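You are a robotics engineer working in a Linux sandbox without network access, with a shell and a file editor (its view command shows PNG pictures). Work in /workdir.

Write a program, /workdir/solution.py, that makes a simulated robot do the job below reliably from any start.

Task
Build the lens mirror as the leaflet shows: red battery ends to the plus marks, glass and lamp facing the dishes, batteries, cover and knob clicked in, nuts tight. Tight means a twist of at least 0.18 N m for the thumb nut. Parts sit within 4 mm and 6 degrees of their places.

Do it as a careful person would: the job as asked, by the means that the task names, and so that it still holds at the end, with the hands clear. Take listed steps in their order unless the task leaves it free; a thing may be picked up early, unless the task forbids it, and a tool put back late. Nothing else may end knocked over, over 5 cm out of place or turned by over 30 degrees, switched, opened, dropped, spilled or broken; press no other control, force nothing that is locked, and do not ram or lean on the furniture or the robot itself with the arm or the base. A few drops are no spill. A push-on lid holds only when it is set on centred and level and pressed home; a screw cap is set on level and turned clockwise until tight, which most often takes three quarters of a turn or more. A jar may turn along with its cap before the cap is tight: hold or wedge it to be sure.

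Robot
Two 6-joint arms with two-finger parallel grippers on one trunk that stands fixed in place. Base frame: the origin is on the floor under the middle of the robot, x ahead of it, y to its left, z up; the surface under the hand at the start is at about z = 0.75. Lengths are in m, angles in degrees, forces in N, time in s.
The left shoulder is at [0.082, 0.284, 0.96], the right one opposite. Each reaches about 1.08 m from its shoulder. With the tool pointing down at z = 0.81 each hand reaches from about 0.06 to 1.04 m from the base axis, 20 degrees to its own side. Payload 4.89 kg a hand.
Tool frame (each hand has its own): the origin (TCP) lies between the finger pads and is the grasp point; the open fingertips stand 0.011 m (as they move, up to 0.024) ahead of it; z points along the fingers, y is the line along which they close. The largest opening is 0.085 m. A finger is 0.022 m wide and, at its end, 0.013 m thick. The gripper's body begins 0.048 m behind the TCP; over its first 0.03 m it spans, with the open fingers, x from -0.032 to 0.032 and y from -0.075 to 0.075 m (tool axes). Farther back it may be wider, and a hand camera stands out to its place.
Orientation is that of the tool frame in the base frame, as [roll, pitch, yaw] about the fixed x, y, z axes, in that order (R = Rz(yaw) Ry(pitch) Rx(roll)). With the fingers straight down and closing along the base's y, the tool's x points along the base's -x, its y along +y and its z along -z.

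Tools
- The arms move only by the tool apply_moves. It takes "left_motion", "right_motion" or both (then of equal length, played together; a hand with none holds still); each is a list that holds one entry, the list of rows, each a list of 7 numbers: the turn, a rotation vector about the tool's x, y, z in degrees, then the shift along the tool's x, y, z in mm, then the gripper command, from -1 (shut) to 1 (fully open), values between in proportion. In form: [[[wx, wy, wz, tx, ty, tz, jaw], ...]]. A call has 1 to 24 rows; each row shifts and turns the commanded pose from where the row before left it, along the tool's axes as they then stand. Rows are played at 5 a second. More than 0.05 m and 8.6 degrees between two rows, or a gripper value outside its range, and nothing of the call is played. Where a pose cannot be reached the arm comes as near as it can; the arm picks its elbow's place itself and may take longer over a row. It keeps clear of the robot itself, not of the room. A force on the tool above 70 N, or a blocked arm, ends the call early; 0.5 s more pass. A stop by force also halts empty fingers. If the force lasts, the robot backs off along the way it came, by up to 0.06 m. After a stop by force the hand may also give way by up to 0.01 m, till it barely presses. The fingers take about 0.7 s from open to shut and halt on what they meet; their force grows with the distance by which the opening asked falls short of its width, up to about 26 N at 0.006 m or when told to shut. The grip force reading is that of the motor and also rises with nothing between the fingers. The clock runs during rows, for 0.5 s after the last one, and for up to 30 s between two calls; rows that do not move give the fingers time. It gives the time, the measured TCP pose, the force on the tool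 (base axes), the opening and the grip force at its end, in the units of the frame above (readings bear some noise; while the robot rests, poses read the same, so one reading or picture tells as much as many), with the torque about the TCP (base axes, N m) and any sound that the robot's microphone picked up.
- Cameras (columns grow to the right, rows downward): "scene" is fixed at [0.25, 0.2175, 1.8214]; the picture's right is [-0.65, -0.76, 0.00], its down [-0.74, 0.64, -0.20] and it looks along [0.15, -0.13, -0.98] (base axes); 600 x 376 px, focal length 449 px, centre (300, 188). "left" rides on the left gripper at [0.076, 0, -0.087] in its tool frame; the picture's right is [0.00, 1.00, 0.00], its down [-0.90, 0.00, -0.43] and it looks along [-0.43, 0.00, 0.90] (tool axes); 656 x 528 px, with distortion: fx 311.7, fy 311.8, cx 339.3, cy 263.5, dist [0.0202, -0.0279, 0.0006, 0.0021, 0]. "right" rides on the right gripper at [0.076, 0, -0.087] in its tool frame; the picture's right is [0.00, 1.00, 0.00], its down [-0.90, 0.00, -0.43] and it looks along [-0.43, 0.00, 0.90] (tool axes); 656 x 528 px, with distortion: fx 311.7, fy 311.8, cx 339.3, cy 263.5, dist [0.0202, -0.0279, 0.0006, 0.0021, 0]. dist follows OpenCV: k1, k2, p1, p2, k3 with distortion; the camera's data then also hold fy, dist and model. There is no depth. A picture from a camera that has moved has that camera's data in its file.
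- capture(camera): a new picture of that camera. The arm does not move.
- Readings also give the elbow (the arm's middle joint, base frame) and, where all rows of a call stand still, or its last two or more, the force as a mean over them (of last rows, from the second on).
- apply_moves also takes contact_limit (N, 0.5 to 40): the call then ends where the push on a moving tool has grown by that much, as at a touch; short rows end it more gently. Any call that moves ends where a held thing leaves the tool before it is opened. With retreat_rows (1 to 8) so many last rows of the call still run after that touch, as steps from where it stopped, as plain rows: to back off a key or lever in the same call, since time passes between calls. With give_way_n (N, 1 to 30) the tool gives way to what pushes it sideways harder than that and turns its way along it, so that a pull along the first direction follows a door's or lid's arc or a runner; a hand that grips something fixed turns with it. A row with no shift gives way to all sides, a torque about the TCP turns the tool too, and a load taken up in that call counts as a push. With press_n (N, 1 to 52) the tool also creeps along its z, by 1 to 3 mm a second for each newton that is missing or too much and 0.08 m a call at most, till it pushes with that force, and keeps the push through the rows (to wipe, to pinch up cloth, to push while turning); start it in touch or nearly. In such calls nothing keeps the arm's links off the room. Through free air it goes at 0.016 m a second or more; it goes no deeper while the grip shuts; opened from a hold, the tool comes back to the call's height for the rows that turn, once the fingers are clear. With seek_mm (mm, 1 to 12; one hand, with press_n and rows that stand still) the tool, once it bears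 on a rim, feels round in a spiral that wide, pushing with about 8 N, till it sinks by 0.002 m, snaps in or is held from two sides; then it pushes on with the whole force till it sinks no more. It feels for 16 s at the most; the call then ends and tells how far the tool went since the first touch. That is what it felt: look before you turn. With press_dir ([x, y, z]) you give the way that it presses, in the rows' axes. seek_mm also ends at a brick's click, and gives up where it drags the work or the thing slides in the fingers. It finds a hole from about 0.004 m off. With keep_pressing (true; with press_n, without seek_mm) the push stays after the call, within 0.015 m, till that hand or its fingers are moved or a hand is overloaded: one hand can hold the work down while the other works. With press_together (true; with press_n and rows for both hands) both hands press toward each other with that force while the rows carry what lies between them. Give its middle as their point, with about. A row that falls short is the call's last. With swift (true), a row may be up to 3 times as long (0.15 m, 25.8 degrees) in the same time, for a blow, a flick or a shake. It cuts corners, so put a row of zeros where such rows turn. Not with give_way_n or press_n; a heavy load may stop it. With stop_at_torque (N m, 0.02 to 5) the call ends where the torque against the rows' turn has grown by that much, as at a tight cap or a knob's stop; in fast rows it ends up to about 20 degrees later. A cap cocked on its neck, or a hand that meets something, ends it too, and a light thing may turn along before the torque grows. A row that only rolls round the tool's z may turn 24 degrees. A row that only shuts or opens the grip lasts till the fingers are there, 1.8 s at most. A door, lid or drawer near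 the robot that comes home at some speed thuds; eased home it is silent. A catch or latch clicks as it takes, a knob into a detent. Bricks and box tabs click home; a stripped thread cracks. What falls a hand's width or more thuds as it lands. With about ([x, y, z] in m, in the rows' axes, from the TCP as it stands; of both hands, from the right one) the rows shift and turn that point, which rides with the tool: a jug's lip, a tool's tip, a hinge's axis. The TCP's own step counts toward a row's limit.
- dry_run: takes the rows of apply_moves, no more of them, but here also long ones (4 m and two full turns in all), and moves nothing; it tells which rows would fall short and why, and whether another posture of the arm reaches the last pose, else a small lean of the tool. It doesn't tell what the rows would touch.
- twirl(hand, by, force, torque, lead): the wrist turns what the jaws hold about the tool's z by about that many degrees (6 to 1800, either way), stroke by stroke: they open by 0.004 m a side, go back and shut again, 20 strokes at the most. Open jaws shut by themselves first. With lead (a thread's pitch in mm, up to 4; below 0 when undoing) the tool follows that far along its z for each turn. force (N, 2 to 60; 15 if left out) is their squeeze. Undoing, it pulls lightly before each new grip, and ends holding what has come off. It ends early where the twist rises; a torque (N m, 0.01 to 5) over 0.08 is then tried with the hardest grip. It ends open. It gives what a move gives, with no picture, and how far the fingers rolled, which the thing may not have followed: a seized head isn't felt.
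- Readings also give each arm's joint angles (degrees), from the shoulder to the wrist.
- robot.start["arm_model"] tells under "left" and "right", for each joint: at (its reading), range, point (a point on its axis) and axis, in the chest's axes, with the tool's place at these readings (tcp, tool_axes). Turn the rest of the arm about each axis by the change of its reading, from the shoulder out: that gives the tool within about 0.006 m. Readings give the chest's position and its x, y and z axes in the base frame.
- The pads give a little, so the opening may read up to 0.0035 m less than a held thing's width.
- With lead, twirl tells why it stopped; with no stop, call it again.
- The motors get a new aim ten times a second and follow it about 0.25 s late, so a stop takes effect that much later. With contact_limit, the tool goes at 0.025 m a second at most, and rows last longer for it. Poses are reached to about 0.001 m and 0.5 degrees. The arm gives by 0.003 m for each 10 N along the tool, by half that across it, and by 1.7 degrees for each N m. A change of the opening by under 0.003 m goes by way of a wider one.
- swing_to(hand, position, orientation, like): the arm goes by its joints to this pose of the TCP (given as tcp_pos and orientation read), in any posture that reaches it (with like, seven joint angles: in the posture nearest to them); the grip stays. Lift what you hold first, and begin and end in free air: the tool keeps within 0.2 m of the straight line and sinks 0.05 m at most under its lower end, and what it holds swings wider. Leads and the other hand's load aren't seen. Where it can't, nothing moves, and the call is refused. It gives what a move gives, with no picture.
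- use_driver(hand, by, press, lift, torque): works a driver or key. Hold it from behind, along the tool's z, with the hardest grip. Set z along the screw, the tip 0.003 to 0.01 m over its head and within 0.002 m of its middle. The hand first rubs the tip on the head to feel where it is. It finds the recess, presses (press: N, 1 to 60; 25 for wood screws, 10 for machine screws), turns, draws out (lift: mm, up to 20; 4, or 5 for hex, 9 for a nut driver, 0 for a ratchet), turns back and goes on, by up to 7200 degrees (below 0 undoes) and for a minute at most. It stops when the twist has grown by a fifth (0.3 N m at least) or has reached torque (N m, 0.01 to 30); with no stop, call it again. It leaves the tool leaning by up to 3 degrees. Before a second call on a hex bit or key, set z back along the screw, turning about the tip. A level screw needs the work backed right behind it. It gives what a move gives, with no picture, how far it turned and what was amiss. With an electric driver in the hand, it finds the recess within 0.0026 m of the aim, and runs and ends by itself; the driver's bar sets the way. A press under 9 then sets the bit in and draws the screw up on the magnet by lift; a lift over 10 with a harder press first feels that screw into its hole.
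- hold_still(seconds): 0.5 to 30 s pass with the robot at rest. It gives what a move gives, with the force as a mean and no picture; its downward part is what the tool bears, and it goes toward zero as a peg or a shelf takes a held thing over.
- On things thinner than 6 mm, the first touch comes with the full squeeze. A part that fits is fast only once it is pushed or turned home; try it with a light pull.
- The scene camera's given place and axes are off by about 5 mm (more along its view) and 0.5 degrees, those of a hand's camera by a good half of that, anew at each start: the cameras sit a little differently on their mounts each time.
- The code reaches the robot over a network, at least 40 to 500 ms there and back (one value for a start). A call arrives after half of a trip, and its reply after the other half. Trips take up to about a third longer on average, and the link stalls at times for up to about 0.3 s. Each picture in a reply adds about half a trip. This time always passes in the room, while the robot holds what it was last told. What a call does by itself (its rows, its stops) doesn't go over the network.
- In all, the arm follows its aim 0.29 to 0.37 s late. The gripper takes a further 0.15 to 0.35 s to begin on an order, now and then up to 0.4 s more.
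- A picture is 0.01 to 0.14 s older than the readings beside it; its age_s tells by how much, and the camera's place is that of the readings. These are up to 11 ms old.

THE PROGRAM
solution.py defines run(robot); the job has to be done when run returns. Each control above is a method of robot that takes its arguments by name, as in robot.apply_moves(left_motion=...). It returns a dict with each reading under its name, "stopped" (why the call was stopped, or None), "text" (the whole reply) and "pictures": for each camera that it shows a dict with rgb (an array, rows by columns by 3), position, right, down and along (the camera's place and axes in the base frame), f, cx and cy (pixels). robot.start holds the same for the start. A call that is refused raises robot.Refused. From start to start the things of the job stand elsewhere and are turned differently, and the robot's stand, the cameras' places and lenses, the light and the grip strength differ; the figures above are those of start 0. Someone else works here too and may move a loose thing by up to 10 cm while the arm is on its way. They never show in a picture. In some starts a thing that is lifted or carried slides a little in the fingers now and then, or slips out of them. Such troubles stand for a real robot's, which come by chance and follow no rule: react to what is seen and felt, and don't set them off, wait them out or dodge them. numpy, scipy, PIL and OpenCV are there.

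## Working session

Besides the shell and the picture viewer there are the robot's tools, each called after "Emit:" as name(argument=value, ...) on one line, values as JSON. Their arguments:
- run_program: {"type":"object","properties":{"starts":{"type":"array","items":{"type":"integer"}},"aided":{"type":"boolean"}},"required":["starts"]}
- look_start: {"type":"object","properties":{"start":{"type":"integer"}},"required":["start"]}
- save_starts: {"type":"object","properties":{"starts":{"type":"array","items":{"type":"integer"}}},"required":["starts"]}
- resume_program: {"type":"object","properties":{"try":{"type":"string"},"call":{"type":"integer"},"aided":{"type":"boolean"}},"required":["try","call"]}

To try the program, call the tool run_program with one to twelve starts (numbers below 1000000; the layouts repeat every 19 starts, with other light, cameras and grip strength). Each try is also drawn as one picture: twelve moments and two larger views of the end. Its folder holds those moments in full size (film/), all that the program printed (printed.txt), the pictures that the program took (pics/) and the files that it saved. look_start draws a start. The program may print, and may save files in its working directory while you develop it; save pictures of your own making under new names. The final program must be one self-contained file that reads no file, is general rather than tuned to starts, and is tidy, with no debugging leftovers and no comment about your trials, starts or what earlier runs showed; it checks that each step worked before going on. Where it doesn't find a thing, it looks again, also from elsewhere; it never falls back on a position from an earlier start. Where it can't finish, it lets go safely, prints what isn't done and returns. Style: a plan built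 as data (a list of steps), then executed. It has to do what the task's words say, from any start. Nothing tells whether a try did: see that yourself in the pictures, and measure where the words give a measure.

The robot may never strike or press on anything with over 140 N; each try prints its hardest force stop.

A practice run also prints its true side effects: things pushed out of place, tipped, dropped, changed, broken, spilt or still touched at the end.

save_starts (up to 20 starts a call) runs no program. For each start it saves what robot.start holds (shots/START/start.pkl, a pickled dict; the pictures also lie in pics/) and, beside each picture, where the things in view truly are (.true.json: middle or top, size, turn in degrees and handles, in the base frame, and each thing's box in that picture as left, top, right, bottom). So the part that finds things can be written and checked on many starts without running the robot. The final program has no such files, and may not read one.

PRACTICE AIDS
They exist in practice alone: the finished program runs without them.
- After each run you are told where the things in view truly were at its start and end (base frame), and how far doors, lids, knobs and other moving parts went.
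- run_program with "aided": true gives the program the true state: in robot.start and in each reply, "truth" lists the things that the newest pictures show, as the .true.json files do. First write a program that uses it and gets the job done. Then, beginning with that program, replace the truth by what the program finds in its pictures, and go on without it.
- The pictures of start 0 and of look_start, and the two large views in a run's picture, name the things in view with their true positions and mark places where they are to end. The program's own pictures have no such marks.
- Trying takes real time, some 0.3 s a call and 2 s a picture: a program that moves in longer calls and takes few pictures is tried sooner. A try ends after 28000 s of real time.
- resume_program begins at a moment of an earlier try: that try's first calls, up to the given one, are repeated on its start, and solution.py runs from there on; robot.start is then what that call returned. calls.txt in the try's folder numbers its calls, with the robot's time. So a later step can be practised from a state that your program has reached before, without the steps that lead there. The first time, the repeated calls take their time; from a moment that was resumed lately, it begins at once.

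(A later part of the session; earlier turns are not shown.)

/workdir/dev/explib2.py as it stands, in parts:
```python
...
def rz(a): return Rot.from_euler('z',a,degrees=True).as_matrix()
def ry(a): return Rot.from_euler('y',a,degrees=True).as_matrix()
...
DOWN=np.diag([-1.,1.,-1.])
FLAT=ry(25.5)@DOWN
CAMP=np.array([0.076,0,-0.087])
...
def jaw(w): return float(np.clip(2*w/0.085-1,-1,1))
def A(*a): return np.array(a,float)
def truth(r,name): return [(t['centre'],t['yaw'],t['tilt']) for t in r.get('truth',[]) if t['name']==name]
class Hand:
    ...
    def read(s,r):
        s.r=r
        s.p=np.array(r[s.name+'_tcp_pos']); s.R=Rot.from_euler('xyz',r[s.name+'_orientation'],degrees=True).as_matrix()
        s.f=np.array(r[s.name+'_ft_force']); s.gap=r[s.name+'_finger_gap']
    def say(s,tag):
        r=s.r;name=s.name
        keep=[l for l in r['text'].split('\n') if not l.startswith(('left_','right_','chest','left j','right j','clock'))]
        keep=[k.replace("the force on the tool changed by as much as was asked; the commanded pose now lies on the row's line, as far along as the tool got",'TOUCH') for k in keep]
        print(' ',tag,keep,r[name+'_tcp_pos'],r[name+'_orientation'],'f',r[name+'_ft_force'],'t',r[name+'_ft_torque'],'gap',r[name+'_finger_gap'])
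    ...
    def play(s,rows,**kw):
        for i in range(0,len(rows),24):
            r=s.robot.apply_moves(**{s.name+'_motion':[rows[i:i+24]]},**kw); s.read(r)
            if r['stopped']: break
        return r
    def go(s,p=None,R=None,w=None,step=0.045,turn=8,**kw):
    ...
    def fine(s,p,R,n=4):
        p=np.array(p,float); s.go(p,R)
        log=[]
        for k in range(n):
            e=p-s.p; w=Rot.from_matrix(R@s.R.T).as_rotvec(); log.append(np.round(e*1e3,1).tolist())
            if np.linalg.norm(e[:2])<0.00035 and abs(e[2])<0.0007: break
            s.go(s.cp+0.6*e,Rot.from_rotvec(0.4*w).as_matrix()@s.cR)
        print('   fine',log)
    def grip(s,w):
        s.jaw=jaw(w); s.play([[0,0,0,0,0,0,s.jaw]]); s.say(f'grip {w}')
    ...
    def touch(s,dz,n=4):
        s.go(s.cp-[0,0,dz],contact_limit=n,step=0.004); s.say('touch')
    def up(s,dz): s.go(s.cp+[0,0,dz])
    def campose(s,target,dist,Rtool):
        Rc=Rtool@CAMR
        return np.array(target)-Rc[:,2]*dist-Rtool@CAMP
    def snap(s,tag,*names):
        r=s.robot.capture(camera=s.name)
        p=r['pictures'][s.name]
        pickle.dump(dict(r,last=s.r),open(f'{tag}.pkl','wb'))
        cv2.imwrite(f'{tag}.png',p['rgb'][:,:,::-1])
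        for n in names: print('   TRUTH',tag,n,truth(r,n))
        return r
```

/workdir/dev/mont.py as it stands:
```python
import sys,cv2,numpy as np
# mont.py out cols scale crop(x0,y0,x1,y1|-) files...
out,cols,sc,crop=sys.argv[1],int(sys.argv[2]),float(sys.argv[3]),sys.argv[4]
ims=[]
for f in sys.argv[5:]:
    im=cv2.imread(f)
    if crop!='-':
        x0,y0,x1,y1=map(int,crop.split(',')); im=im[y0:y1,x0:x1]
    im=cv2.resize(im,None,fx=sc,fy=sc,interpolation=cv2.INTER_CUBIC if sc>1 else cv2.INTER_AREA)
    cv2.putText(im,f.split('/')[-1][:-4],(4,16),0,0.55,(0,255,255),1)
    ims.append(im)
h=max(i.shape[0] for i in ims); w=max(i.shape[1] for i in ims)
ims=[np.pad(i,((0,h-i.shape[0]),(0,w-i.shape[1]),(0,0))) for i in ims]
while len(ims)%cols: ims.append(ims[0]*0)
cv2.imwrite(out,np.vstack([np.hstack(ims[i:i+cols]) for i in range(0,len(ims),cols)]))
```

```bash
cd /workdir; d=$(ls -d runs/*|tail -1); echo $d; grep -v -E 'resync|grip 0\.' $d/printed.txt | cut -c1-330
```

```text
runs/006_start0
battery 0
   fine [[-0.4, -0.6, -0.6], [-0.4, -0.7, -0.7], [0.5, 0.1, -0.8], [0.1, -0.1, 0.0]]
  grip 0 [] [0.4475, 0.3968, 0.7776] [179.9, -0.2, 112.0] f [-0.6, 0.1, 0.5] t [0.0, 0.0, -0.01] gap 0.0138
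   TRUTH b0_held battery [([0.446, 0.399, 0.808], -158.0, 1), ([0.31, 0.116, 0.763], 71.0, 11), ([0.517, 0.003, 0.763], -171.0, 11)]
   fine [[-0.2, -1.2, -2.2], [-0.5, 0.2, -1.1], [-0.6, 0.1, -0.1], [0.4, -0.3, -0.3]]
   TRUTH b0_over battery [([0.458, 0.051, 0.797], -90.0, 5), ([0.31, 0.116, 0.763], 71.0, 11), ([0.517, 0.003, 0.763], -171.0, 11)]
  touch ['stopped in row 4 (left hand): TOUCH'] [0.4587, 0.0515, 0.8082] [180.0, 0.0, 179.9] f [0.3, -0.4, -0.7] t [-0.02, 0.0, 0.01] gap 0.0138
   TRUTH b0_drop battery [([0.458, 0.051, 0.777], -90.0, 14), ([0.31, 0.116, 0.763], 71.0, 11), ([0.517, 0.003, 0.763], -171.0, 11)]
  grip 0 [] [0.4583, 0.0517, 0.8479] [180.0, 0.0, 179.9] f [-0.1, -0.3, -0.4] t [0.0, -0.02, -0.01] gap 0.0
  touch ['heard: snap', 'stopped in row 6 (left hand): TOUCH'] [0.4589, 0.0507, 0.8052] [-179.8, -0.2, 90.5] f [-0.8, 0.3, -0.1] t [0.0, 0.01, 0.02] gap 0.0
  press 12 {} [] [0.4583, 0.0512, 0.8016] [-179.8, -0.1, 90.4] f [-3.7, -1.5, 10.0] t [-0.03, 0.08, 0.03] gap 0.0
   TRUTH b0_done battery [([0.458, 0.051, 0.771], -90.0, 11), ([0.31, 0.116, 0.763], 71.0, 11), ([0.517, 0.003, 0.763], -171.0, 11)]
   TRUTH b0_done mirror foot [([0.423, 0.029, 0.775], -90.0, 0)]
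battery 1
   fine [[0.6, -1.3, -0.5], [-0.3, -0.7, -0.5], [0.5, -0.1, 0.5], [-0.3, 0.8, 0.3]]
  grip 0 [] [0.3106, 0.1162, 0.7826] [-179.8, -0.4, 160.6] f [0.4, -0.3, 0.2] t [0.0, -0.01, -0.02] gap 0.014
   TRUTH b1_held battery [([0.458, 0.051, 0.771], -90.0, 11), ([0.311, 0.117, 0.814], 71.0, 11), ([0.517, 0.003, 0.763], -171.0, 11)]
   fine [[0.5, -0.4, -0.3], [0.5, -0.4, -0.3], [-0.4, 0.1, -0.3], [-0.4, 0.1, -0.2]]
   TRUTH b1_over battery [([0.458, 0.051, 0.771], -90.0, 11), ([0.458, 0.008, 0.797], -90.0, 11), ([0.517, 0.003, 0.763], -171.0, 11)]
  touch ['stopped in row 4 (left hand): TOUCH'] [0.4582, 0.0081, 0.8076] [179.6, 0.1, -0.2] f [0.7, -0.6, 1.9] t [0.0, -0.02, -0.01] gap 0.014
   TRUTH b1_drop battery [([0.458, 0.051, 0.771], -90.0, 11), ([0.458, 0.007, 0.777], -90.0, 12), ([0.517, 0.003, 0.763], -171.0, 11)]
  grip 0 [] [0.4579, 0.008, 0.8472] [179.6, 0.1, -0.2] f [-0.2, 1.3, -0.2] t [-0.04, -0.02, -0.01] gap 0.0
  touch ['heard: snap', 'stopped in row 6 (left hand): TOUCH'] [0.4588, 0.0068, 0.8054] [-179.7, -0.2, 90.2] f [0.4, -0.2, -0.5] t [0.02, 0.01, -0.01] gap 0.0
  press 12 {} [] [0.4589, 0.0067, 0.8017] [-180.0, -0.1, 90.2] f [-1.1, 1.1, 11.5] t [0.02, 0.06, 0.03] gap 0.0
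   TRUTH b1_done battery [([0.458, 0.051, 0.771], -90.0, 11), ([0.458, 0.007, 0.771], -90.0, 12), ([0.517, 0.003, 0.763], -171.0, 11)]
   TRUTH b1_done mirror foot [([0.423, 0.029, 0.775], -90.0, 0)]
battery 2
  STOP ['stops so far: 1, the hardest at 74 N', 'stopped in row 1 (left hand): the force on the tool passed its limit at 74 N (the readings are from after the stop); the commanded pose is now the measured one'] [0.5196, 0.0027, 0.8023] [-178.4, -0.9, 98.7] f [1.8, 0.8, -0.6] t [0.02, -0.02, -0.03] gap 0.0257
   fine [[-0.9, -0.7, -11.8], [-1.1, -0.6, -11.5], [-1.4, -0.6, -10.9], [-2.4, 0.3, -8.8]]
  grip 0 ['stops so far: 1, the hardest at 74 N'] [0.5178, 0.003, 0.793] [-179.9, 0.1, 98.7] f [-0.5, 0.3, 10.4] t [0.05, 0.04, 0.02] gap 0.0001
  STOP ['stops so far: 1, the hardest at 74 N', 'stopped in row 2 (left hand): the held thing left the tool; the commanded pose is now the measured one'] [0.5178, 0.0031, 0.8105] [-179.8, 0.0, 98.7] f [-0.8, 0.0, -0.8] t [-0.01, -0.04, 0.04] gap 0.0001
   TRUTH b2_held battery [([0.458, 0.051, 0.771], -90.0, 11), ([0.458, 0.007, 0.771], -90.0, 11), ([0.518, 0.003, 0.763], -171.0, 11)]
   fine [[-0.3, 0.8, -0.6], [-0.5, 0.8, 0.3], [0.3, -0.0, 0.2]]
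   TRUTH b2_over battery [([0.458, 0.051, 0.771], -90.0, 11), ([0.458, 0.007, 0.771], -90.0, 11), ([0.518, 0.003, 0.763], -171.0, 11)]
  touch ['stops so far: 1, the hardest at 74 N', 'stopped in row 8 (left hand): TOUCH'] [0.4583, 0.0294, 0.7948] [180.0, 0.1, 180.0] f [0.3, -0.1, -0.1] t [-0.04, 0.02, -0.01] gap 0.0001
   TRUTH b2_drop battery [([0.458, 0.051, 0.771], -90.0, 15), ([0.458, 0.006, 0.771], -90.0, 15), ([0.518, 0.003, 0.763], -171.0, 11)]
  grip 0 ['stops so far: 1, the hardest at 74 N'] [0.4581, 0.0298, 0.8346] [180.0, 0.1, -180.0] f [-0.1, -0.2, 0.4] t [0.02, 0.01, 0.01] gap 0.0
  touch ['stops so far: 1, the hardest at 74 N'] [0.4586, 0.0296, 0.7982] [-179.8, 0.1, 90.1] f [-0.1, -0.1, -0.1] t [0.0, 0.03, 0.0] gap 0.0
  press 12 {} ['stops so far: 1, the hardest at 74 N'] [0.4583, 0.0295, 0.7948] [-179.9, 0.0, 90.1] f [-2.6, 1.8, 11.3] t [0.06, 0.05, 0.02] gap 0.0
   TRUTH b2_done battery [([0.458, 0.051, 0.771], -90.0, 15), ([0.458, 0.006, 0.771], -90.0, 15), ([0.518, 0.003, 0.763], -171.0, 11)]
   TRUTH b2_done mirror foot [([0.423, 0.029, 0.775], -90.0, 0)]
cover
   fine [[-0.5, 0.2, -1.9], [-0.5, -0.1, -0.3], [-0.6, -0.1, 0.8], [0.1, -0.9, 0.6]]
  grip 0 ['stops so far: 1, the hardest at 74 N'] [0.3578, 0.4156, 0.7795] [-180.0, 0.0, 138.0] f [0.0, -0.4, 1.0] t [-0.03, 0.02, -0.01] gap 0.0121
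   TRUTH c_held battery cover [([0.359, 0.415, 0.808], -132.0, 0)]
   fine [[0.6, -1.3, -0.6], [-0.2, -0.7, 0.6], [0.7, 0.1, 0.4], [-0.3, 0.7, -0.7]]
   TRUTH c_over battery cover [([0.459, 0.029, 0.797], -90.0, 0)]
  touch ['heard: snap', 'stops so far: 1, the hardest at 74 N', 'stopped in row 4 (left hand): TOUCH'] [0.4575, 0.0288, 0.8104] [-180.0, -0.1, -179.9] f [0.0, -1.5, -1.3] t [-0.04, -0.07, 0.0] gap 0.0121
  press 8 {} ['stops so far: 1, the hardest at 74 N'] [0.4575, 0.0289, 0.8104] [-179.9, -0.1, -179.9] f [-3.5, -1.5, 6.4] t [0.03, 0.01, 0.03] gap 0.0121
   TRUTH c_8 battery cover [([0.458, 0.029, 0.79], -90.0, 0)]
  press 15 {} ['stops so far: 1, the hardest at 74 N'] [0.4577, 0.0289, 0.8103] [-179.9, -0.1, -179.9] f [-5.7, -0.1, 15.2] t [-0.01, 0.08, 0.04] gap 0.0121
  press 25 {} ['stops so far: 1, the hardest at 74 N'] [0.4578, 0.0288, 0.8103] [-179.9, -0.2, -179.9] f [-7.9, 0.6, 24.2] t [0.04, 0.14, 0.03] gap 0.0121
   TRUTH c_done battery cover [([0.459, 0.029, 0.79], -90.0, 0)]
   TRUTH c_done mirror foot [([0.424, 0.029, 0.775], -90.0, 0)]
knob
   fine [[1.7, 0.9, 0.0], [0.3, 1.1, 0.4], [0.3, -0.4, 0.1], [-0.6, 0.1, 0.4]]
  grip 0 ['stops so far: 1, the hardest at 74 N'] [0.4396, -0.2005, 0.7841] [-179.9, -0.3, 179.9] f [0.2, -0.5, 0.4] t [-0.01, -0.02, 0.0] gap 0.0219
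   TRUTH k_held dimmer knob [([0.441, -0.201, 0.814], -171.0, 0)]
   fine [[1.1, 1.4, 1.2], [0.5, 0.4, 0.1], [0.5, 0.4, 0.1], [-0.1, -0.0, 0.1]]
   TRUTH k_over dimmer knob [([0.382, 0.03, 0.805], -171.0, 1)]
  touch ['stops so far: 1, the hardest at 74 N', 'stopped in row 4 (right hand): TOUCH'] [0.3811, 0.0293, 0.8187] [-179.8, 0.3, 179.9] f [-1.6, -1.6, -0.3] t [-0.04, 0.06, 0.02] gap 0.0219
   TRUTH k_t dimmer knob [([0.382, 0.03, 0.799], -171.0, 1)]
  press 12 {'seek_mm': 3} ['the right tool went since the first touch: [-0.0002, -0.0002, -0.0007]', 'heard: snap', 'stops so far: 1, the hardest at 74 N', 'stopped in row 5 (right hand): it sank and bears again, or is held from two sides; the commanded pose is now the measured one'] [0.3807, 0.029, 0.8121] [-179.6, 0.0, 179.9] 
  press 20 {} ['stops so far: 1, the hardest at 74 N'] [0.3814, 0.0291, 0.8093] [-179.5, 0.1, 179.9] f [-1.9, -3.6, 18.5] t [-0.02, 0.07, -0.04] gap 0.0219
   TRUTH k_done dimmer knob [([0.382, 0.029, 0.792], -167.0, 0)]
   TRUTH k_done mirror foot [([0.424, 0.029, 0.775], -90.0, 0)]
dish
   fine [[-0.4, -1.2, 0.2], [0.3, -0.4, 0.2], [0.4, -0.4, 0.2], [0.4, -0.4, 0.2]]
  grip 0 ['stops so far: 1, the hardest at 74 N'] [0.3672, -0.3305, 0.7812] [-179.9, 0.0, 179.9] f [0.5, 0.1, -0.3] t [0.0, -0.02, -0.01] gap 0.0
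   TRUTH d_held lens dish [([0.281, -0.338, 0.758], -103.0, 0), ([0.295, 0.026, 0.762], 116.0, 13)]
   fine [[-0.6, -0.5, 1.8], [0.1, -1.3, 0.5], [-0.0, 0.3, -0.3]]
   TRUTH d_over lens dish [([0.281, -0.338, 0.758], -103.0, 0), ([0.295, 0.026, 0.762], 116.0, 13)]
  touch ['stops so far: 1, the hardest at 74 N', 'stopped in row 6 (right hand): TOUCH'] [0.3811, 0.0771, 0.8019] [179.9, 0.0, -90.0] f [0.4, 0.1, 1.0] t [0.03, -0.02, 0.0] gap 0.0
   TRUTH d_t lens dish [([0.281, -0.338, 0.758], -103.0, 0), ([0.295, 0.026, 0.762], 116.0, 13)]
  press 8 {'seek_mm': 3} ['the right tool went since the first touch: [-0.0026, 0.0, 0.0]', 'stops so far: 1, the hardest at 74 N'] [0.3784, 0.0775, 0.8018] [-179.7, -0.3, -90.2] f [2.6, -5.0, 10.9] t [0.01, -0.04, 0.02] gap 0.0
   TRUTH d_done lens dish [([0.281, -0.338, 0.758], -103.0, 0), ([0.295, 0.026, 0.762], 116.0, 13)]
   TRUTH d_done mirror foot [([0.424, 0.029, 0.775], -90.0, 0)]
   fine [[-0.1, 0.0, -1.0], [-0.1, 0.1, -0.1]]
  grip 0 ['stops so far: 1, the hardest at 74 N'] [0.2903, 0.0257, 0.7845] [180.0, 14.2, -179.9] f [-0.2, 0.1, 0.2] t [-0.04, 0.0, 0.0] gap 0.038
   TRUTH e_held lens dish [([0.281, -0.338, 0.758], -103.0, 0), ([0.295, 0.026, 0.812], 116.0, 13)]
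   fine [[0.4, 0.4, 0.7], [0.3, 0.4, 0.5], [0.3, 0.4, 0.5], [0.1, -0.2, -0.5]]
   TRUTH e_over lens dish [([0.281, -0.338, 0.758], -103.0, 0), ([0.382, -0.019, 0.796], -153.0, 1)]
  touch ['stops so far: 1, the hardest at 74 N', 'stopped in row 5 (right hand): TOUCH'] [0.3816, -0.0182, 0.8093] [-179.6, 0.1, -90.0] f [-0.3, -0.3, -0.1] t [-0.01, 0.04, -0.05] gap 0.038
   TRUTH e_t lens dish [([0.281, -0.338, 0.758], -103.0, 0), ([0.382, -0.019, 0.786], -153.0, 1)]
  press 8 {'seek_mm': 3} ['the right tool went since the first touch: [0.0003, 0.001, -0.0007]', 'stops so far: 1, the hardest at 74 N', 'stopped in row 5 (right hand): it sank and bears again, or is held from two sides; the commanded pose is now the measured one'] [0.3822, -0.0172, 0.8084] [179.6, -0.3, -87.2] f [-1.2, -0.2, 1.
   TRUTH e_done lens dish [([0.281, -0.338, 0.758], -103.0, 0), ([0.382, -0.018, 0.786], -151.0, 0)]
   TRUTH e_done mirror foot [([0.424, 0.029, 0.775], -90.0, 0)]
post 0
   fine [[0.6, 0.1, -0.7], [0.7, 0.0, -0.4], [0.7, 0.0, -0.4], [-0.7, 0.0, 0.5]]
  grip 0 ['stops so far: 1, the hardest at 74 N'] [0.5176, 0.2143, 0.9152] [179.9, 0.0, -90.0] f [0.4, -1.4, 0.6] t [0.01, 0.04, -0.03] gap 0.0198
   TRUTH p0_held grooved post [([0.518, 0.284, 0.853], -90.0, 0), ([0.518, 0.214, 0.903], -90.0, 0)]
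   fine [[0.6, 0.1, 0.8], [0.6, 0.1, 0.7], [-0.3, 0.6, -0.5], [0.6, -0.1, -0.1]]
   TRUTH p0_over grooved post [([0.518, 0.284, 0.853], -90.0, 0), ([0.419, -0.042, 0.879], 90.0, 0)]
  touch ['stops so far: 1, the hardest at 74 N', 'stopped in row 8 (left hand): TOUCH'] [0.4194, -0.0423, 0.9206] [-179.9, 0.1, 90.1] f [1.6, -1.2, -0.1] t [-0.09, -0.1, 0.03] gap 0.0198
   TRUTH p0_t grooved post [([0.518, 0.284, 0.853], -90.0, 0), ([0.419, -0.042, 0.858], 90.0, 0)]
  press 12 {'seek_mm': 4} ['the left tool went since the first touch: [0.0001, 0.0008, -0.001]', 'stops so far: 1, the hardest at 74 N'] [0.4197, -0.0416, 0.9196] [-179.8, 0.3, 89.9] f [1.3, -1.2, 5.7] t [-0.16, -0.06, 0.0] gap 0.0198
  press 15 {} ['stops so far: 1, the hardest at 74 N'] [0.42, -0.0419, 0.9195] [-179.8, 0.2, 90.0] f [-1.4, -0.5, 13.6] t [-0.07, 0.06, -0.01] gap 0.0198
   TRUTH p0_done grooved post [([0.518, 0.284, 0.853], -90.0, 0), ([0.419, -0.043, 0.857], 90.0, 0)]
   TRUTH p0_done mirror foot [([0.424, 0.029, 0.775], -90.0, 0)]
post 1
   fine [[-0.9, -0.2, -1.2], [-0.3, -0.9, -0.1], [-0.4, 0.4, -0.3], [0.4, -0.4, 0.9]]
  grip 0 ['stops so far: 1, the hardest at 74 N'] [0.518, 0.2846, 0.9156] [-179.8, -0.1, 90.0] f [0.1, 0.3, 0.7] t [0.03, 0.0, 0.0] gap 0.0202
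   TRUTH p1_held grooved post [([0.519, 0.283, 0.903], -90.0, 0), ([0.419, -0.043, 0.857], 90.0, 0)]
   fine [[-0.7, -1.2, 0.0], [0.2, -0.2, 0.1]]
   TRUTH p1_over grooved post [([0.419, 0.101, 0.878], -90.0, 0), ([0.419, -0.043, 0.857], 90.0, 0)]
  touch ['stops so far: 1, the hardest at 74 N', 'stopped in row 8 (left hand): TOUCH'] [0.4201, 0.1013, 0.9206] [-179.9, -0.2, 90.0] f [0.6, 0.6, 0.5] t [0.05, -0.02, -0.01] gap 0.0202
   TRUTH p1_t grooved post [([0.42, 0.101, 0.857], -90.0, 0), ([0.419, -0.043, 0.857], 90.0, 0)]
  press 12 {'seek_mm': 4} ['the left tool went since the first touch: [0.0009, -0.0005, -0.0011]', 'stops so far: 1, the hardest at 74 N'] [0.4208, 0.1008, 0.9196] [-179.7, 0.0, 89.9] f [-0.7, 1.7, 7.6] t [0.11, 0.05, 0.0] gap 0.0202
  press 15 {} ['stops so far: 1, the hardest at 74 N'] [0.421, 0.1011, 0.9196] [-179.7, 0.3, 89.9] f [-1.7, -0.1, 13.2] t [0.0, 0.08, -0.01] gap 0.0202
   TRUTH p1_done grooved post [([0.42, 0.101, 0.857], -90.0, 0), ([0.419, -0.043, 0.857], 90.0, 0)]
   TRUTH p1_done mirror foot [([0.424, 0.029, 0.775], -90.0, 0)]
mirror
   fine [[0.5, 0.0, 0.9], [0.9, 0.3, 0.1], [0.9, 0.3, 0.1], [0.9, 0.3, 0.1]]
  grip 0 ['stops so far: 1, the hardest at 74 N'] [0.5191, -0.1828, 0.8703] [179.4, -0.1, -89.9] f [0.6, 0.4, 0.0] t [0.01, 0.0, 0.0] gap 0.012
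   TRUTH m_held round mirror [([0.519, -0.183, 0.869], -90.0, 0)]
   fine [[1.5, 1.7, 1.3], [1.6, -0.1, 0.5], [0.1, -0.1, 0.0]]
   TRUTH m_over round mirror [([0.419, 0.029, 0.937], -90.0, 0)]
  touch ['stops so far: 1, the hardest at 74 N', 'stopped in row 22 (right hand): TOUCH'] [0.4196, 0.0294, 0.9098] [-179.9, 0.0, -90.0] f [-0.6, 0.4, -0.3] t [0.03, 0.03, -0.01] gap 0.012
   TRUTH m_t round mirror [([0.42, 0.029, 0.859], -90.0, 0)]
  press 8 {'seek_mm': 3} ['the right tool went since the first touch: [0.0005, -0.0027, 0.0001]', 'stops so far: 1, the hardest at 74 N'] [0.4201, 0.0266, 0.91] [180.0, 0.0, -90.7] f [1.6, 1.9, 6.3] t [-0.11, -0.01, 0.07] gap 0.012
   TRUTH m_done round mirror [([0.42, 0.027, 0.859], -90.0, 0)]
   TRUTH m_done grooved post [([0.42, 0.101, 0.857], -90.0, 0), ([0.419, -0.045, 0.858], 90.0, 1)]
bar
   fine [[-0.1, -1.1, 0.5], [0.0, -0.6, 0.4], [-1.0, 0.1, 0.4], [0.8, 0.3, -0.6]]
  grip 0 ['stops so far: 1, the hardest at 74 N'] [0.4804, -0.2766, 0.7821] [-179.7, 0.0, 90.8] f [0.2, 0.0, 1.0] t [0.01, 0.02, 0.02] gap 0.0298
   TRUTH l_held lamp bar [([0.481, -0.277, 0.813], 91.0, 0)]
   fine [[0.4, 0.6, -0.4], [-0.1, 0.1, -0.4]]
   TRUTH l_over lamp bar [([0.417, 0.03, 0.958], -90.0, 0)]
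  touch ['stops so far: 1, the hardest at 74 N', 'stopped in row 6 (right hand): TOUCH'] [0.4168, 0.0299, 0.9678] [179.6, -0.3, -90.0] f [0.2, 1.0, 2.5] t [-0.24, 0.04, 0.01] gap 0.0298
   TRUTH l_t lamp bar [([0.417, 0.03, 0.946], -90.0, 9)]
  press 8 {'seek_mm': 3} ['the right tool went since the first touch: [-0.0004, -0.0019, -0.0001]', 'stops so far: 1, the hardest at 74 N'] [0.4167, 0.028, 0.9677] [-179.9, 0.3, -90.9] f [-0.7, 1.2, 8.3] t [-0.1, 0.02, 0.05] gap 0.0298
   TRUTH l_done lamp bar [([0.417, 0.028, 0.933], -91.0, 0)]
   TRUTH l_done grooved post [([0.42, 0.101, 0.857], -90.0, 0), ([0.42, -0.043, 0.857], 90.0, 0)]
nut
   fine [[0.4, -1.1, -1.3], [-0.4, -0.7, -0.5], [0.0, 0.2, -0.6]]
  grip 0 ['stops so far: 1, the hardest at 74 N'] [0.616, 0.0276, 0.7774] [179.8, 0.3, 179.8] f [0.3, -0.9, -0.7] t [0.01, -0.01, 0.02] gap 0.0254
   TRUTH n_held thumb nut [([0.617, 0.029, 0.808], 40.0, 1), ([0.478, 0.221, 0.763], -144.0, 0)]
   fine [[-0.4, -1.0, -1.5], [0.4, -0.2, -0.5], [0.5, -0.1, 0.6], [-0.3, 0.5, 0.4]]
   TRUTH n_over thumb nut [([0.42, -0.047, 0.96], 40.0, 1), ([0.478, 0.221, 0.763], -144.0, 0)]
  touch ['stops so far: 1, the hardest at 74 N', 'stopped in row 4 (right hand): TOUCH'] [0.4196, -0.047, 0.9732] [-179.9, 0.2, 179.9] f [0.9, -0.4, 0.7] t [-0.01, -0.05, -0.01] gap 0.0254
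   TRUTH n_t thumb nut [([0.42, -0.047, 0.953], 41.0, 0), ([0.478, 0.221, 0.763], -144.0, 0)]
  press 5 {'seek_mm': 3} ['the right tool went since the first touch: [0.0, -0.0016, -0.0008]', 'stops so far: 1, the hardest at 74 N'] [0.4199, -0.0484, 0.9722] [179.8, -0.1, 179.3] f [-0.4, 2.2, 4.4] t [0.22, -0.03, -0.03] gap 0.0251
   TRUTH n_s thumb nut [([0.42, -0.049, 0.953], 43.0, 0), ([0.478, 0.221, 0.763], -144.0, 0)]
  twirl ['stops so far: 1, the hardest at 74 N', 'fingers rolled: 720.0', 'strokes: 6'] [0.4197, -0.0478, 0.971] [-179.9, -0.6, -179.7] f [0.4, -0.4, 0.2] t [0.04, 0.0, -0.03] gap 0.0382
724.8
   TRUTH n_w0 thumb nut [([0.419, -0.047, 0.951], 46.0, 0), ([0.478, 0.221, 0.763], -144.0, 0)]
   TRUTH n_w0 lamp bar [([0.417, 0.028, 0.933], -90.0, 0)]
  twirl ['stops so far: 1, the hardest at 74 N', 'fingers rolled: 720.0', 'strokes: 6'] [0.4215, -0.0481, 0.9696] [-179.0, -0.6, -179.6] f [-0.2, 0.6, -0.2] t [0.0, -0.04, 0.03] gap 0.0382
777.7
   TRUTH n_w1 thumb nut [([0.42, -0.047, 0.949], 47.0, 0), ([0.478, 0.221, 0.763], -144.0, 0)]
   TRUTH n_w1 lamp bar [([0.417, 0.028, 0.933], -90.0, 0)]
  twirl ['stops so far: 1, the hardest at 74 N', 'fingers rolled: 720.0', 'strokes: 6'] [0.4215, -0.0467, 0.9679] [-178.2, -0.4, -179.9] f [0.2, 0.4, -0.1] t [0.0, -0.04, 0.01] gap 0.0382
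831.4
   TRUTH n_w2 thumb nut [([0.42, -0.047, 0.947], 47.0, 0), ([0.478, 0.221, 0.763], -144.0, 0)]
   TRUTH n_w2 lamp bar [([0.417, 0.029, 0.933], -90.0, 0)]
  twirl ['stops so far: 1, the hardest at 74 N', 'fingers rolled: 10.0', 'strokes: 2', 'stopped: the twist at the wrist rose to the torque asked for'] [0.4217, -0.0473, 0.9682] [-178.6, 0.2, 157.5] f [0.7, 0.4, 0.1] t [-0.03, 0.01, -0.01] gap 0.0382
845.2
   TRUTH n_w3 thumb nut [([0.42, -0.048, 0.947], 23.0, 0), ([0.478, 0.221, 0.763], -144.0, 0)]
   TRUTH n_w3 lamp bar [([0.415, 0.029, 0.933], -88.0, 0)]
```

```bash
cd /workdir; d=runs/006_start0; python3 dev/mont.py tmp/a.png 4 1.1 180,180,500,500 $d/{b0_pre,b0_over,b0_drop,b1_done,c_over,k_over,e_over,p0_pre,p0_over,m_pre,m_over,m_done,l_over,l_t,n_over,n_w3}.png; awk '{print $4}' $d/calls.txt | sort | uniq -c
```

```text
    312 apply_moves
     69 capture
      4 twirl
```

View /workdir/tmp/a.png

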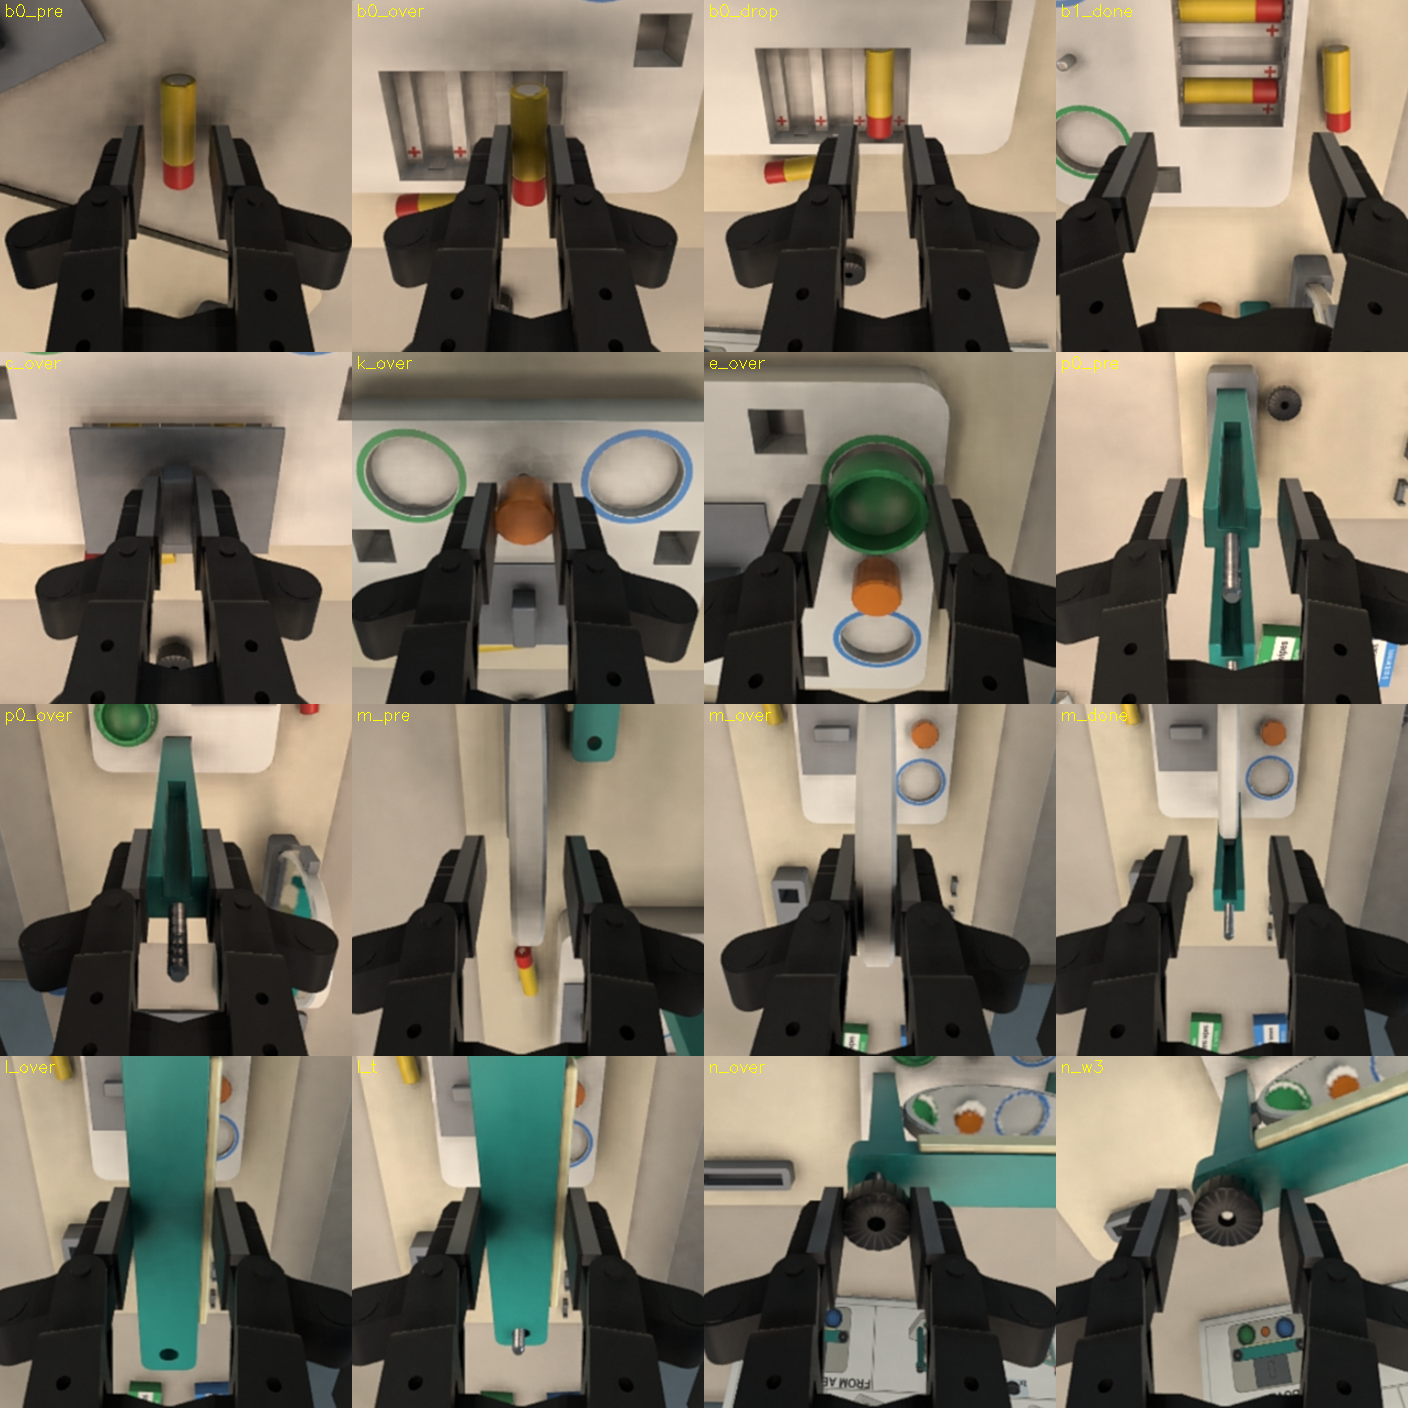

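View /workdir/runs/006_start0/film.png

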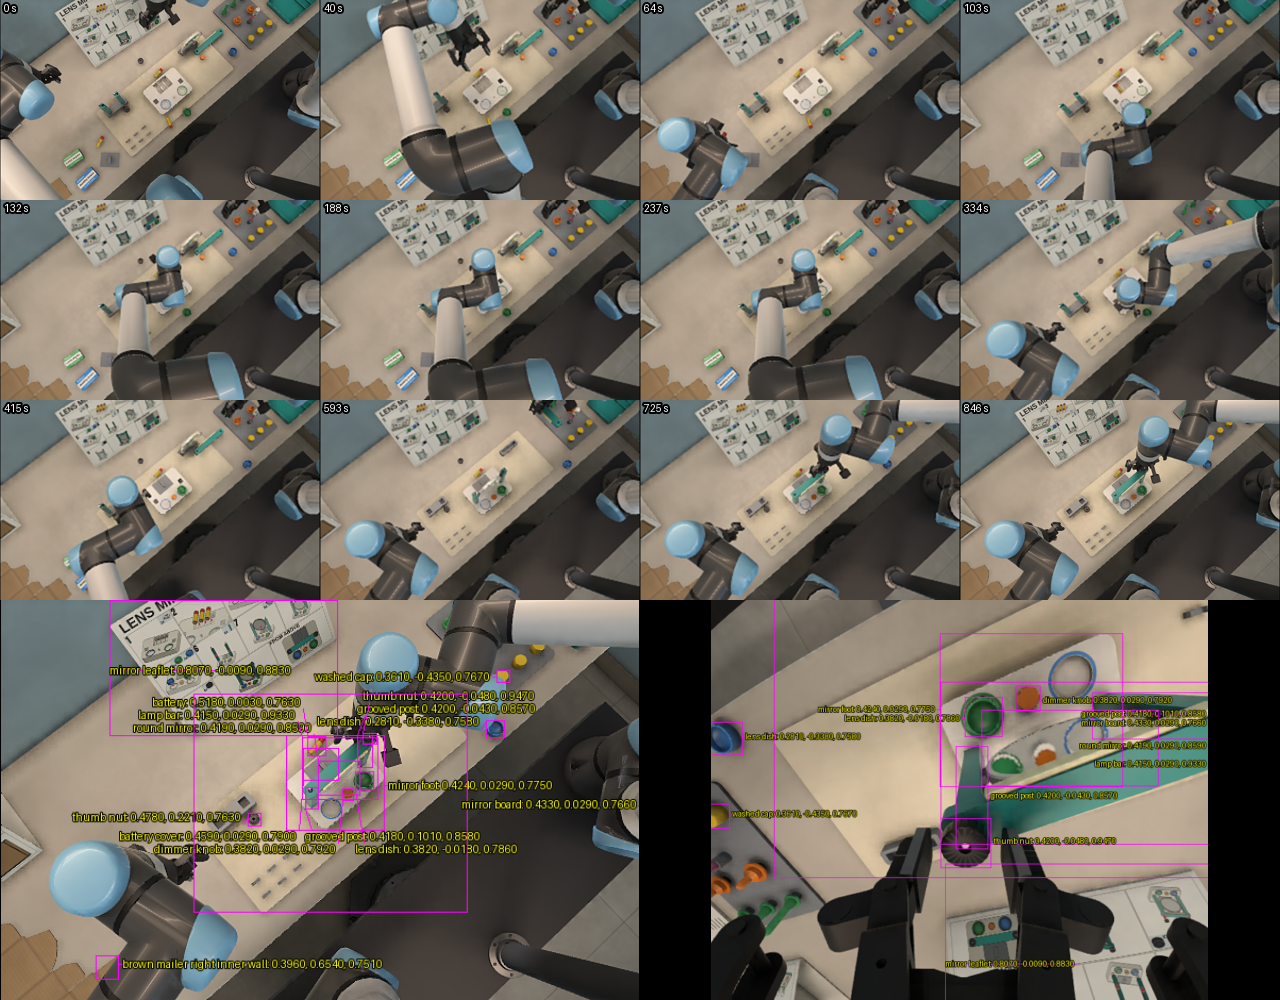

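```bash
cd /workdir; cat > dev/exp5.py <<'E'
def path(h,pts,w=None):
    if w is not None: h.jaw=jaw(w)
    rows=[]; p0,R0=h.cp,h.cR
    for p,R in pts:
        p=np.array(p,float); rows+=h.rows(p0,R0,p,R,h.jaw,0.048,8.4); p0,R0=p,R
    r=h.play(rows); h.cp,h.cR=p0,R0
    if r['stopped']: h.say('STOP'); h.cp,h.cR=h.p,h.R
    return r
def run(robot):
    L=Hand(robot,'left'); H=Hand(robot,'right')
    T=robot.start['truth']
    mir=[t for t in T if t['name']=='round mirror'][0]['centre']
    F=A(round(mir[0]-0.095,3)+0.0004,round(mir[1]+0.212,3)+0.0004,0.783); print('F',F)
    def cam(c,R): return np.array(c)-R@CAMP
    for h,s in((L,1),(H,-1)):
        R=ry(12)@DOWN
        path(h,[([h.cp[0],h.cp[1],1.12],DOWN),(cam([0.40,s*0.3-0.04,1.23],R),R)]); h.snap(f'first_{h.name}')
    for h,o,s in((L,H,1),(H,L,-1)):
        path(o,[([0.40,F[1]-s*0.42,1.1],DOWN)])
        for i,(dx,dy,R) in enumerate(((-0.10,0.36,DOWN),(0.17,0.36,FLAT),(0.17,0.13,FLAT),(-0.10,0.13,DOWN))):
            path(h,[(cam([F[0]+dx,F[1]+s*dy,1.10],R),R)]); h.snap(f'sv_{h.name}{i}')
        for i,R in enumerate((rz(s*20)@ry(-5)@DOWN,rz(-s*75)@ry(5)@DOWN,rz(-s*140)@ry(5)@DOWN,rz(-s*30)@ry(40)@DOWN)):
            p=h.campose(F,0.25,R); path(h,[(p,R)]); h.snap(f'cal_{h.name}{i}')
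        path(h,[([F[0],F[1],1.05],DOWN)])
    path(H,[([0.40,F[1]-0.42,1.1],DOWN)])
    def probe(h,c,R,w,name,lift,tag,far):
        path(h,[([h.cp[0],h.cp[1],1.05],h.cR),([c[0],c[1],1.05],R),(c+[0,0,0.05],R)],w); h.snap(tag+'_pre')
        h.go(c,contact_limit=10); h.grip(0); g=h.p.copy()
        def rel(r):
            t=sorted(truth(r,name),key=lambda t:np.linalg.norm(np.array(t[0][:2])-h.p[:2]))
            print('   REL',tag,r['clock'],r['stopped'],[(np.round((np.array(a)-h.p)*1e3).tolist(),b,c) for a,b,c in t[:1]],h.gap)
        rel(h.r)
        for k,d in enumerate(([0,0,lift],[-0.1,0,lift+0.01],[-0.1,far,lift+0.01],[-0.1,0,lift+0.01],[0,0,lift])):
            r=h.go(c+d); rel(r)
            if k==2 or h.gap<0.003: h.snap(tag+'_held'); robot.capture(camera='scene')
            if h.gap<0.003: h.say('LOST'); r=robot.hold_still(seconds=1); h.read(r); rel(r); h.say('after'); break
        else:
            h.fine(g+[0,0,0.026],R,2); h.touch(0.028); rel(h.r)
        h.grip(w); h.up(0.1)
    probe(L,F+[0.095,0.255,0.132],rz(-90)@DOWN,0.036,'grooved post',0.035,'p0',-0.1)
    probe(L,F+[0.095,0.185,0.132],rz(90)@DOWN,0.036,'grooved post',0.035,'p1',0.1)
    path(L,[([0.40,F[1]+0.42,1.1],DOWN)])
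    probe(H,F+[0.095,-0.212,0.087],rz(90)@DOWN,0.036,'round mirror',0.04,'m',0.05)
E
cat dev/explib2.py dev/exp5.py > solution.py
```

```text
(no output)
```

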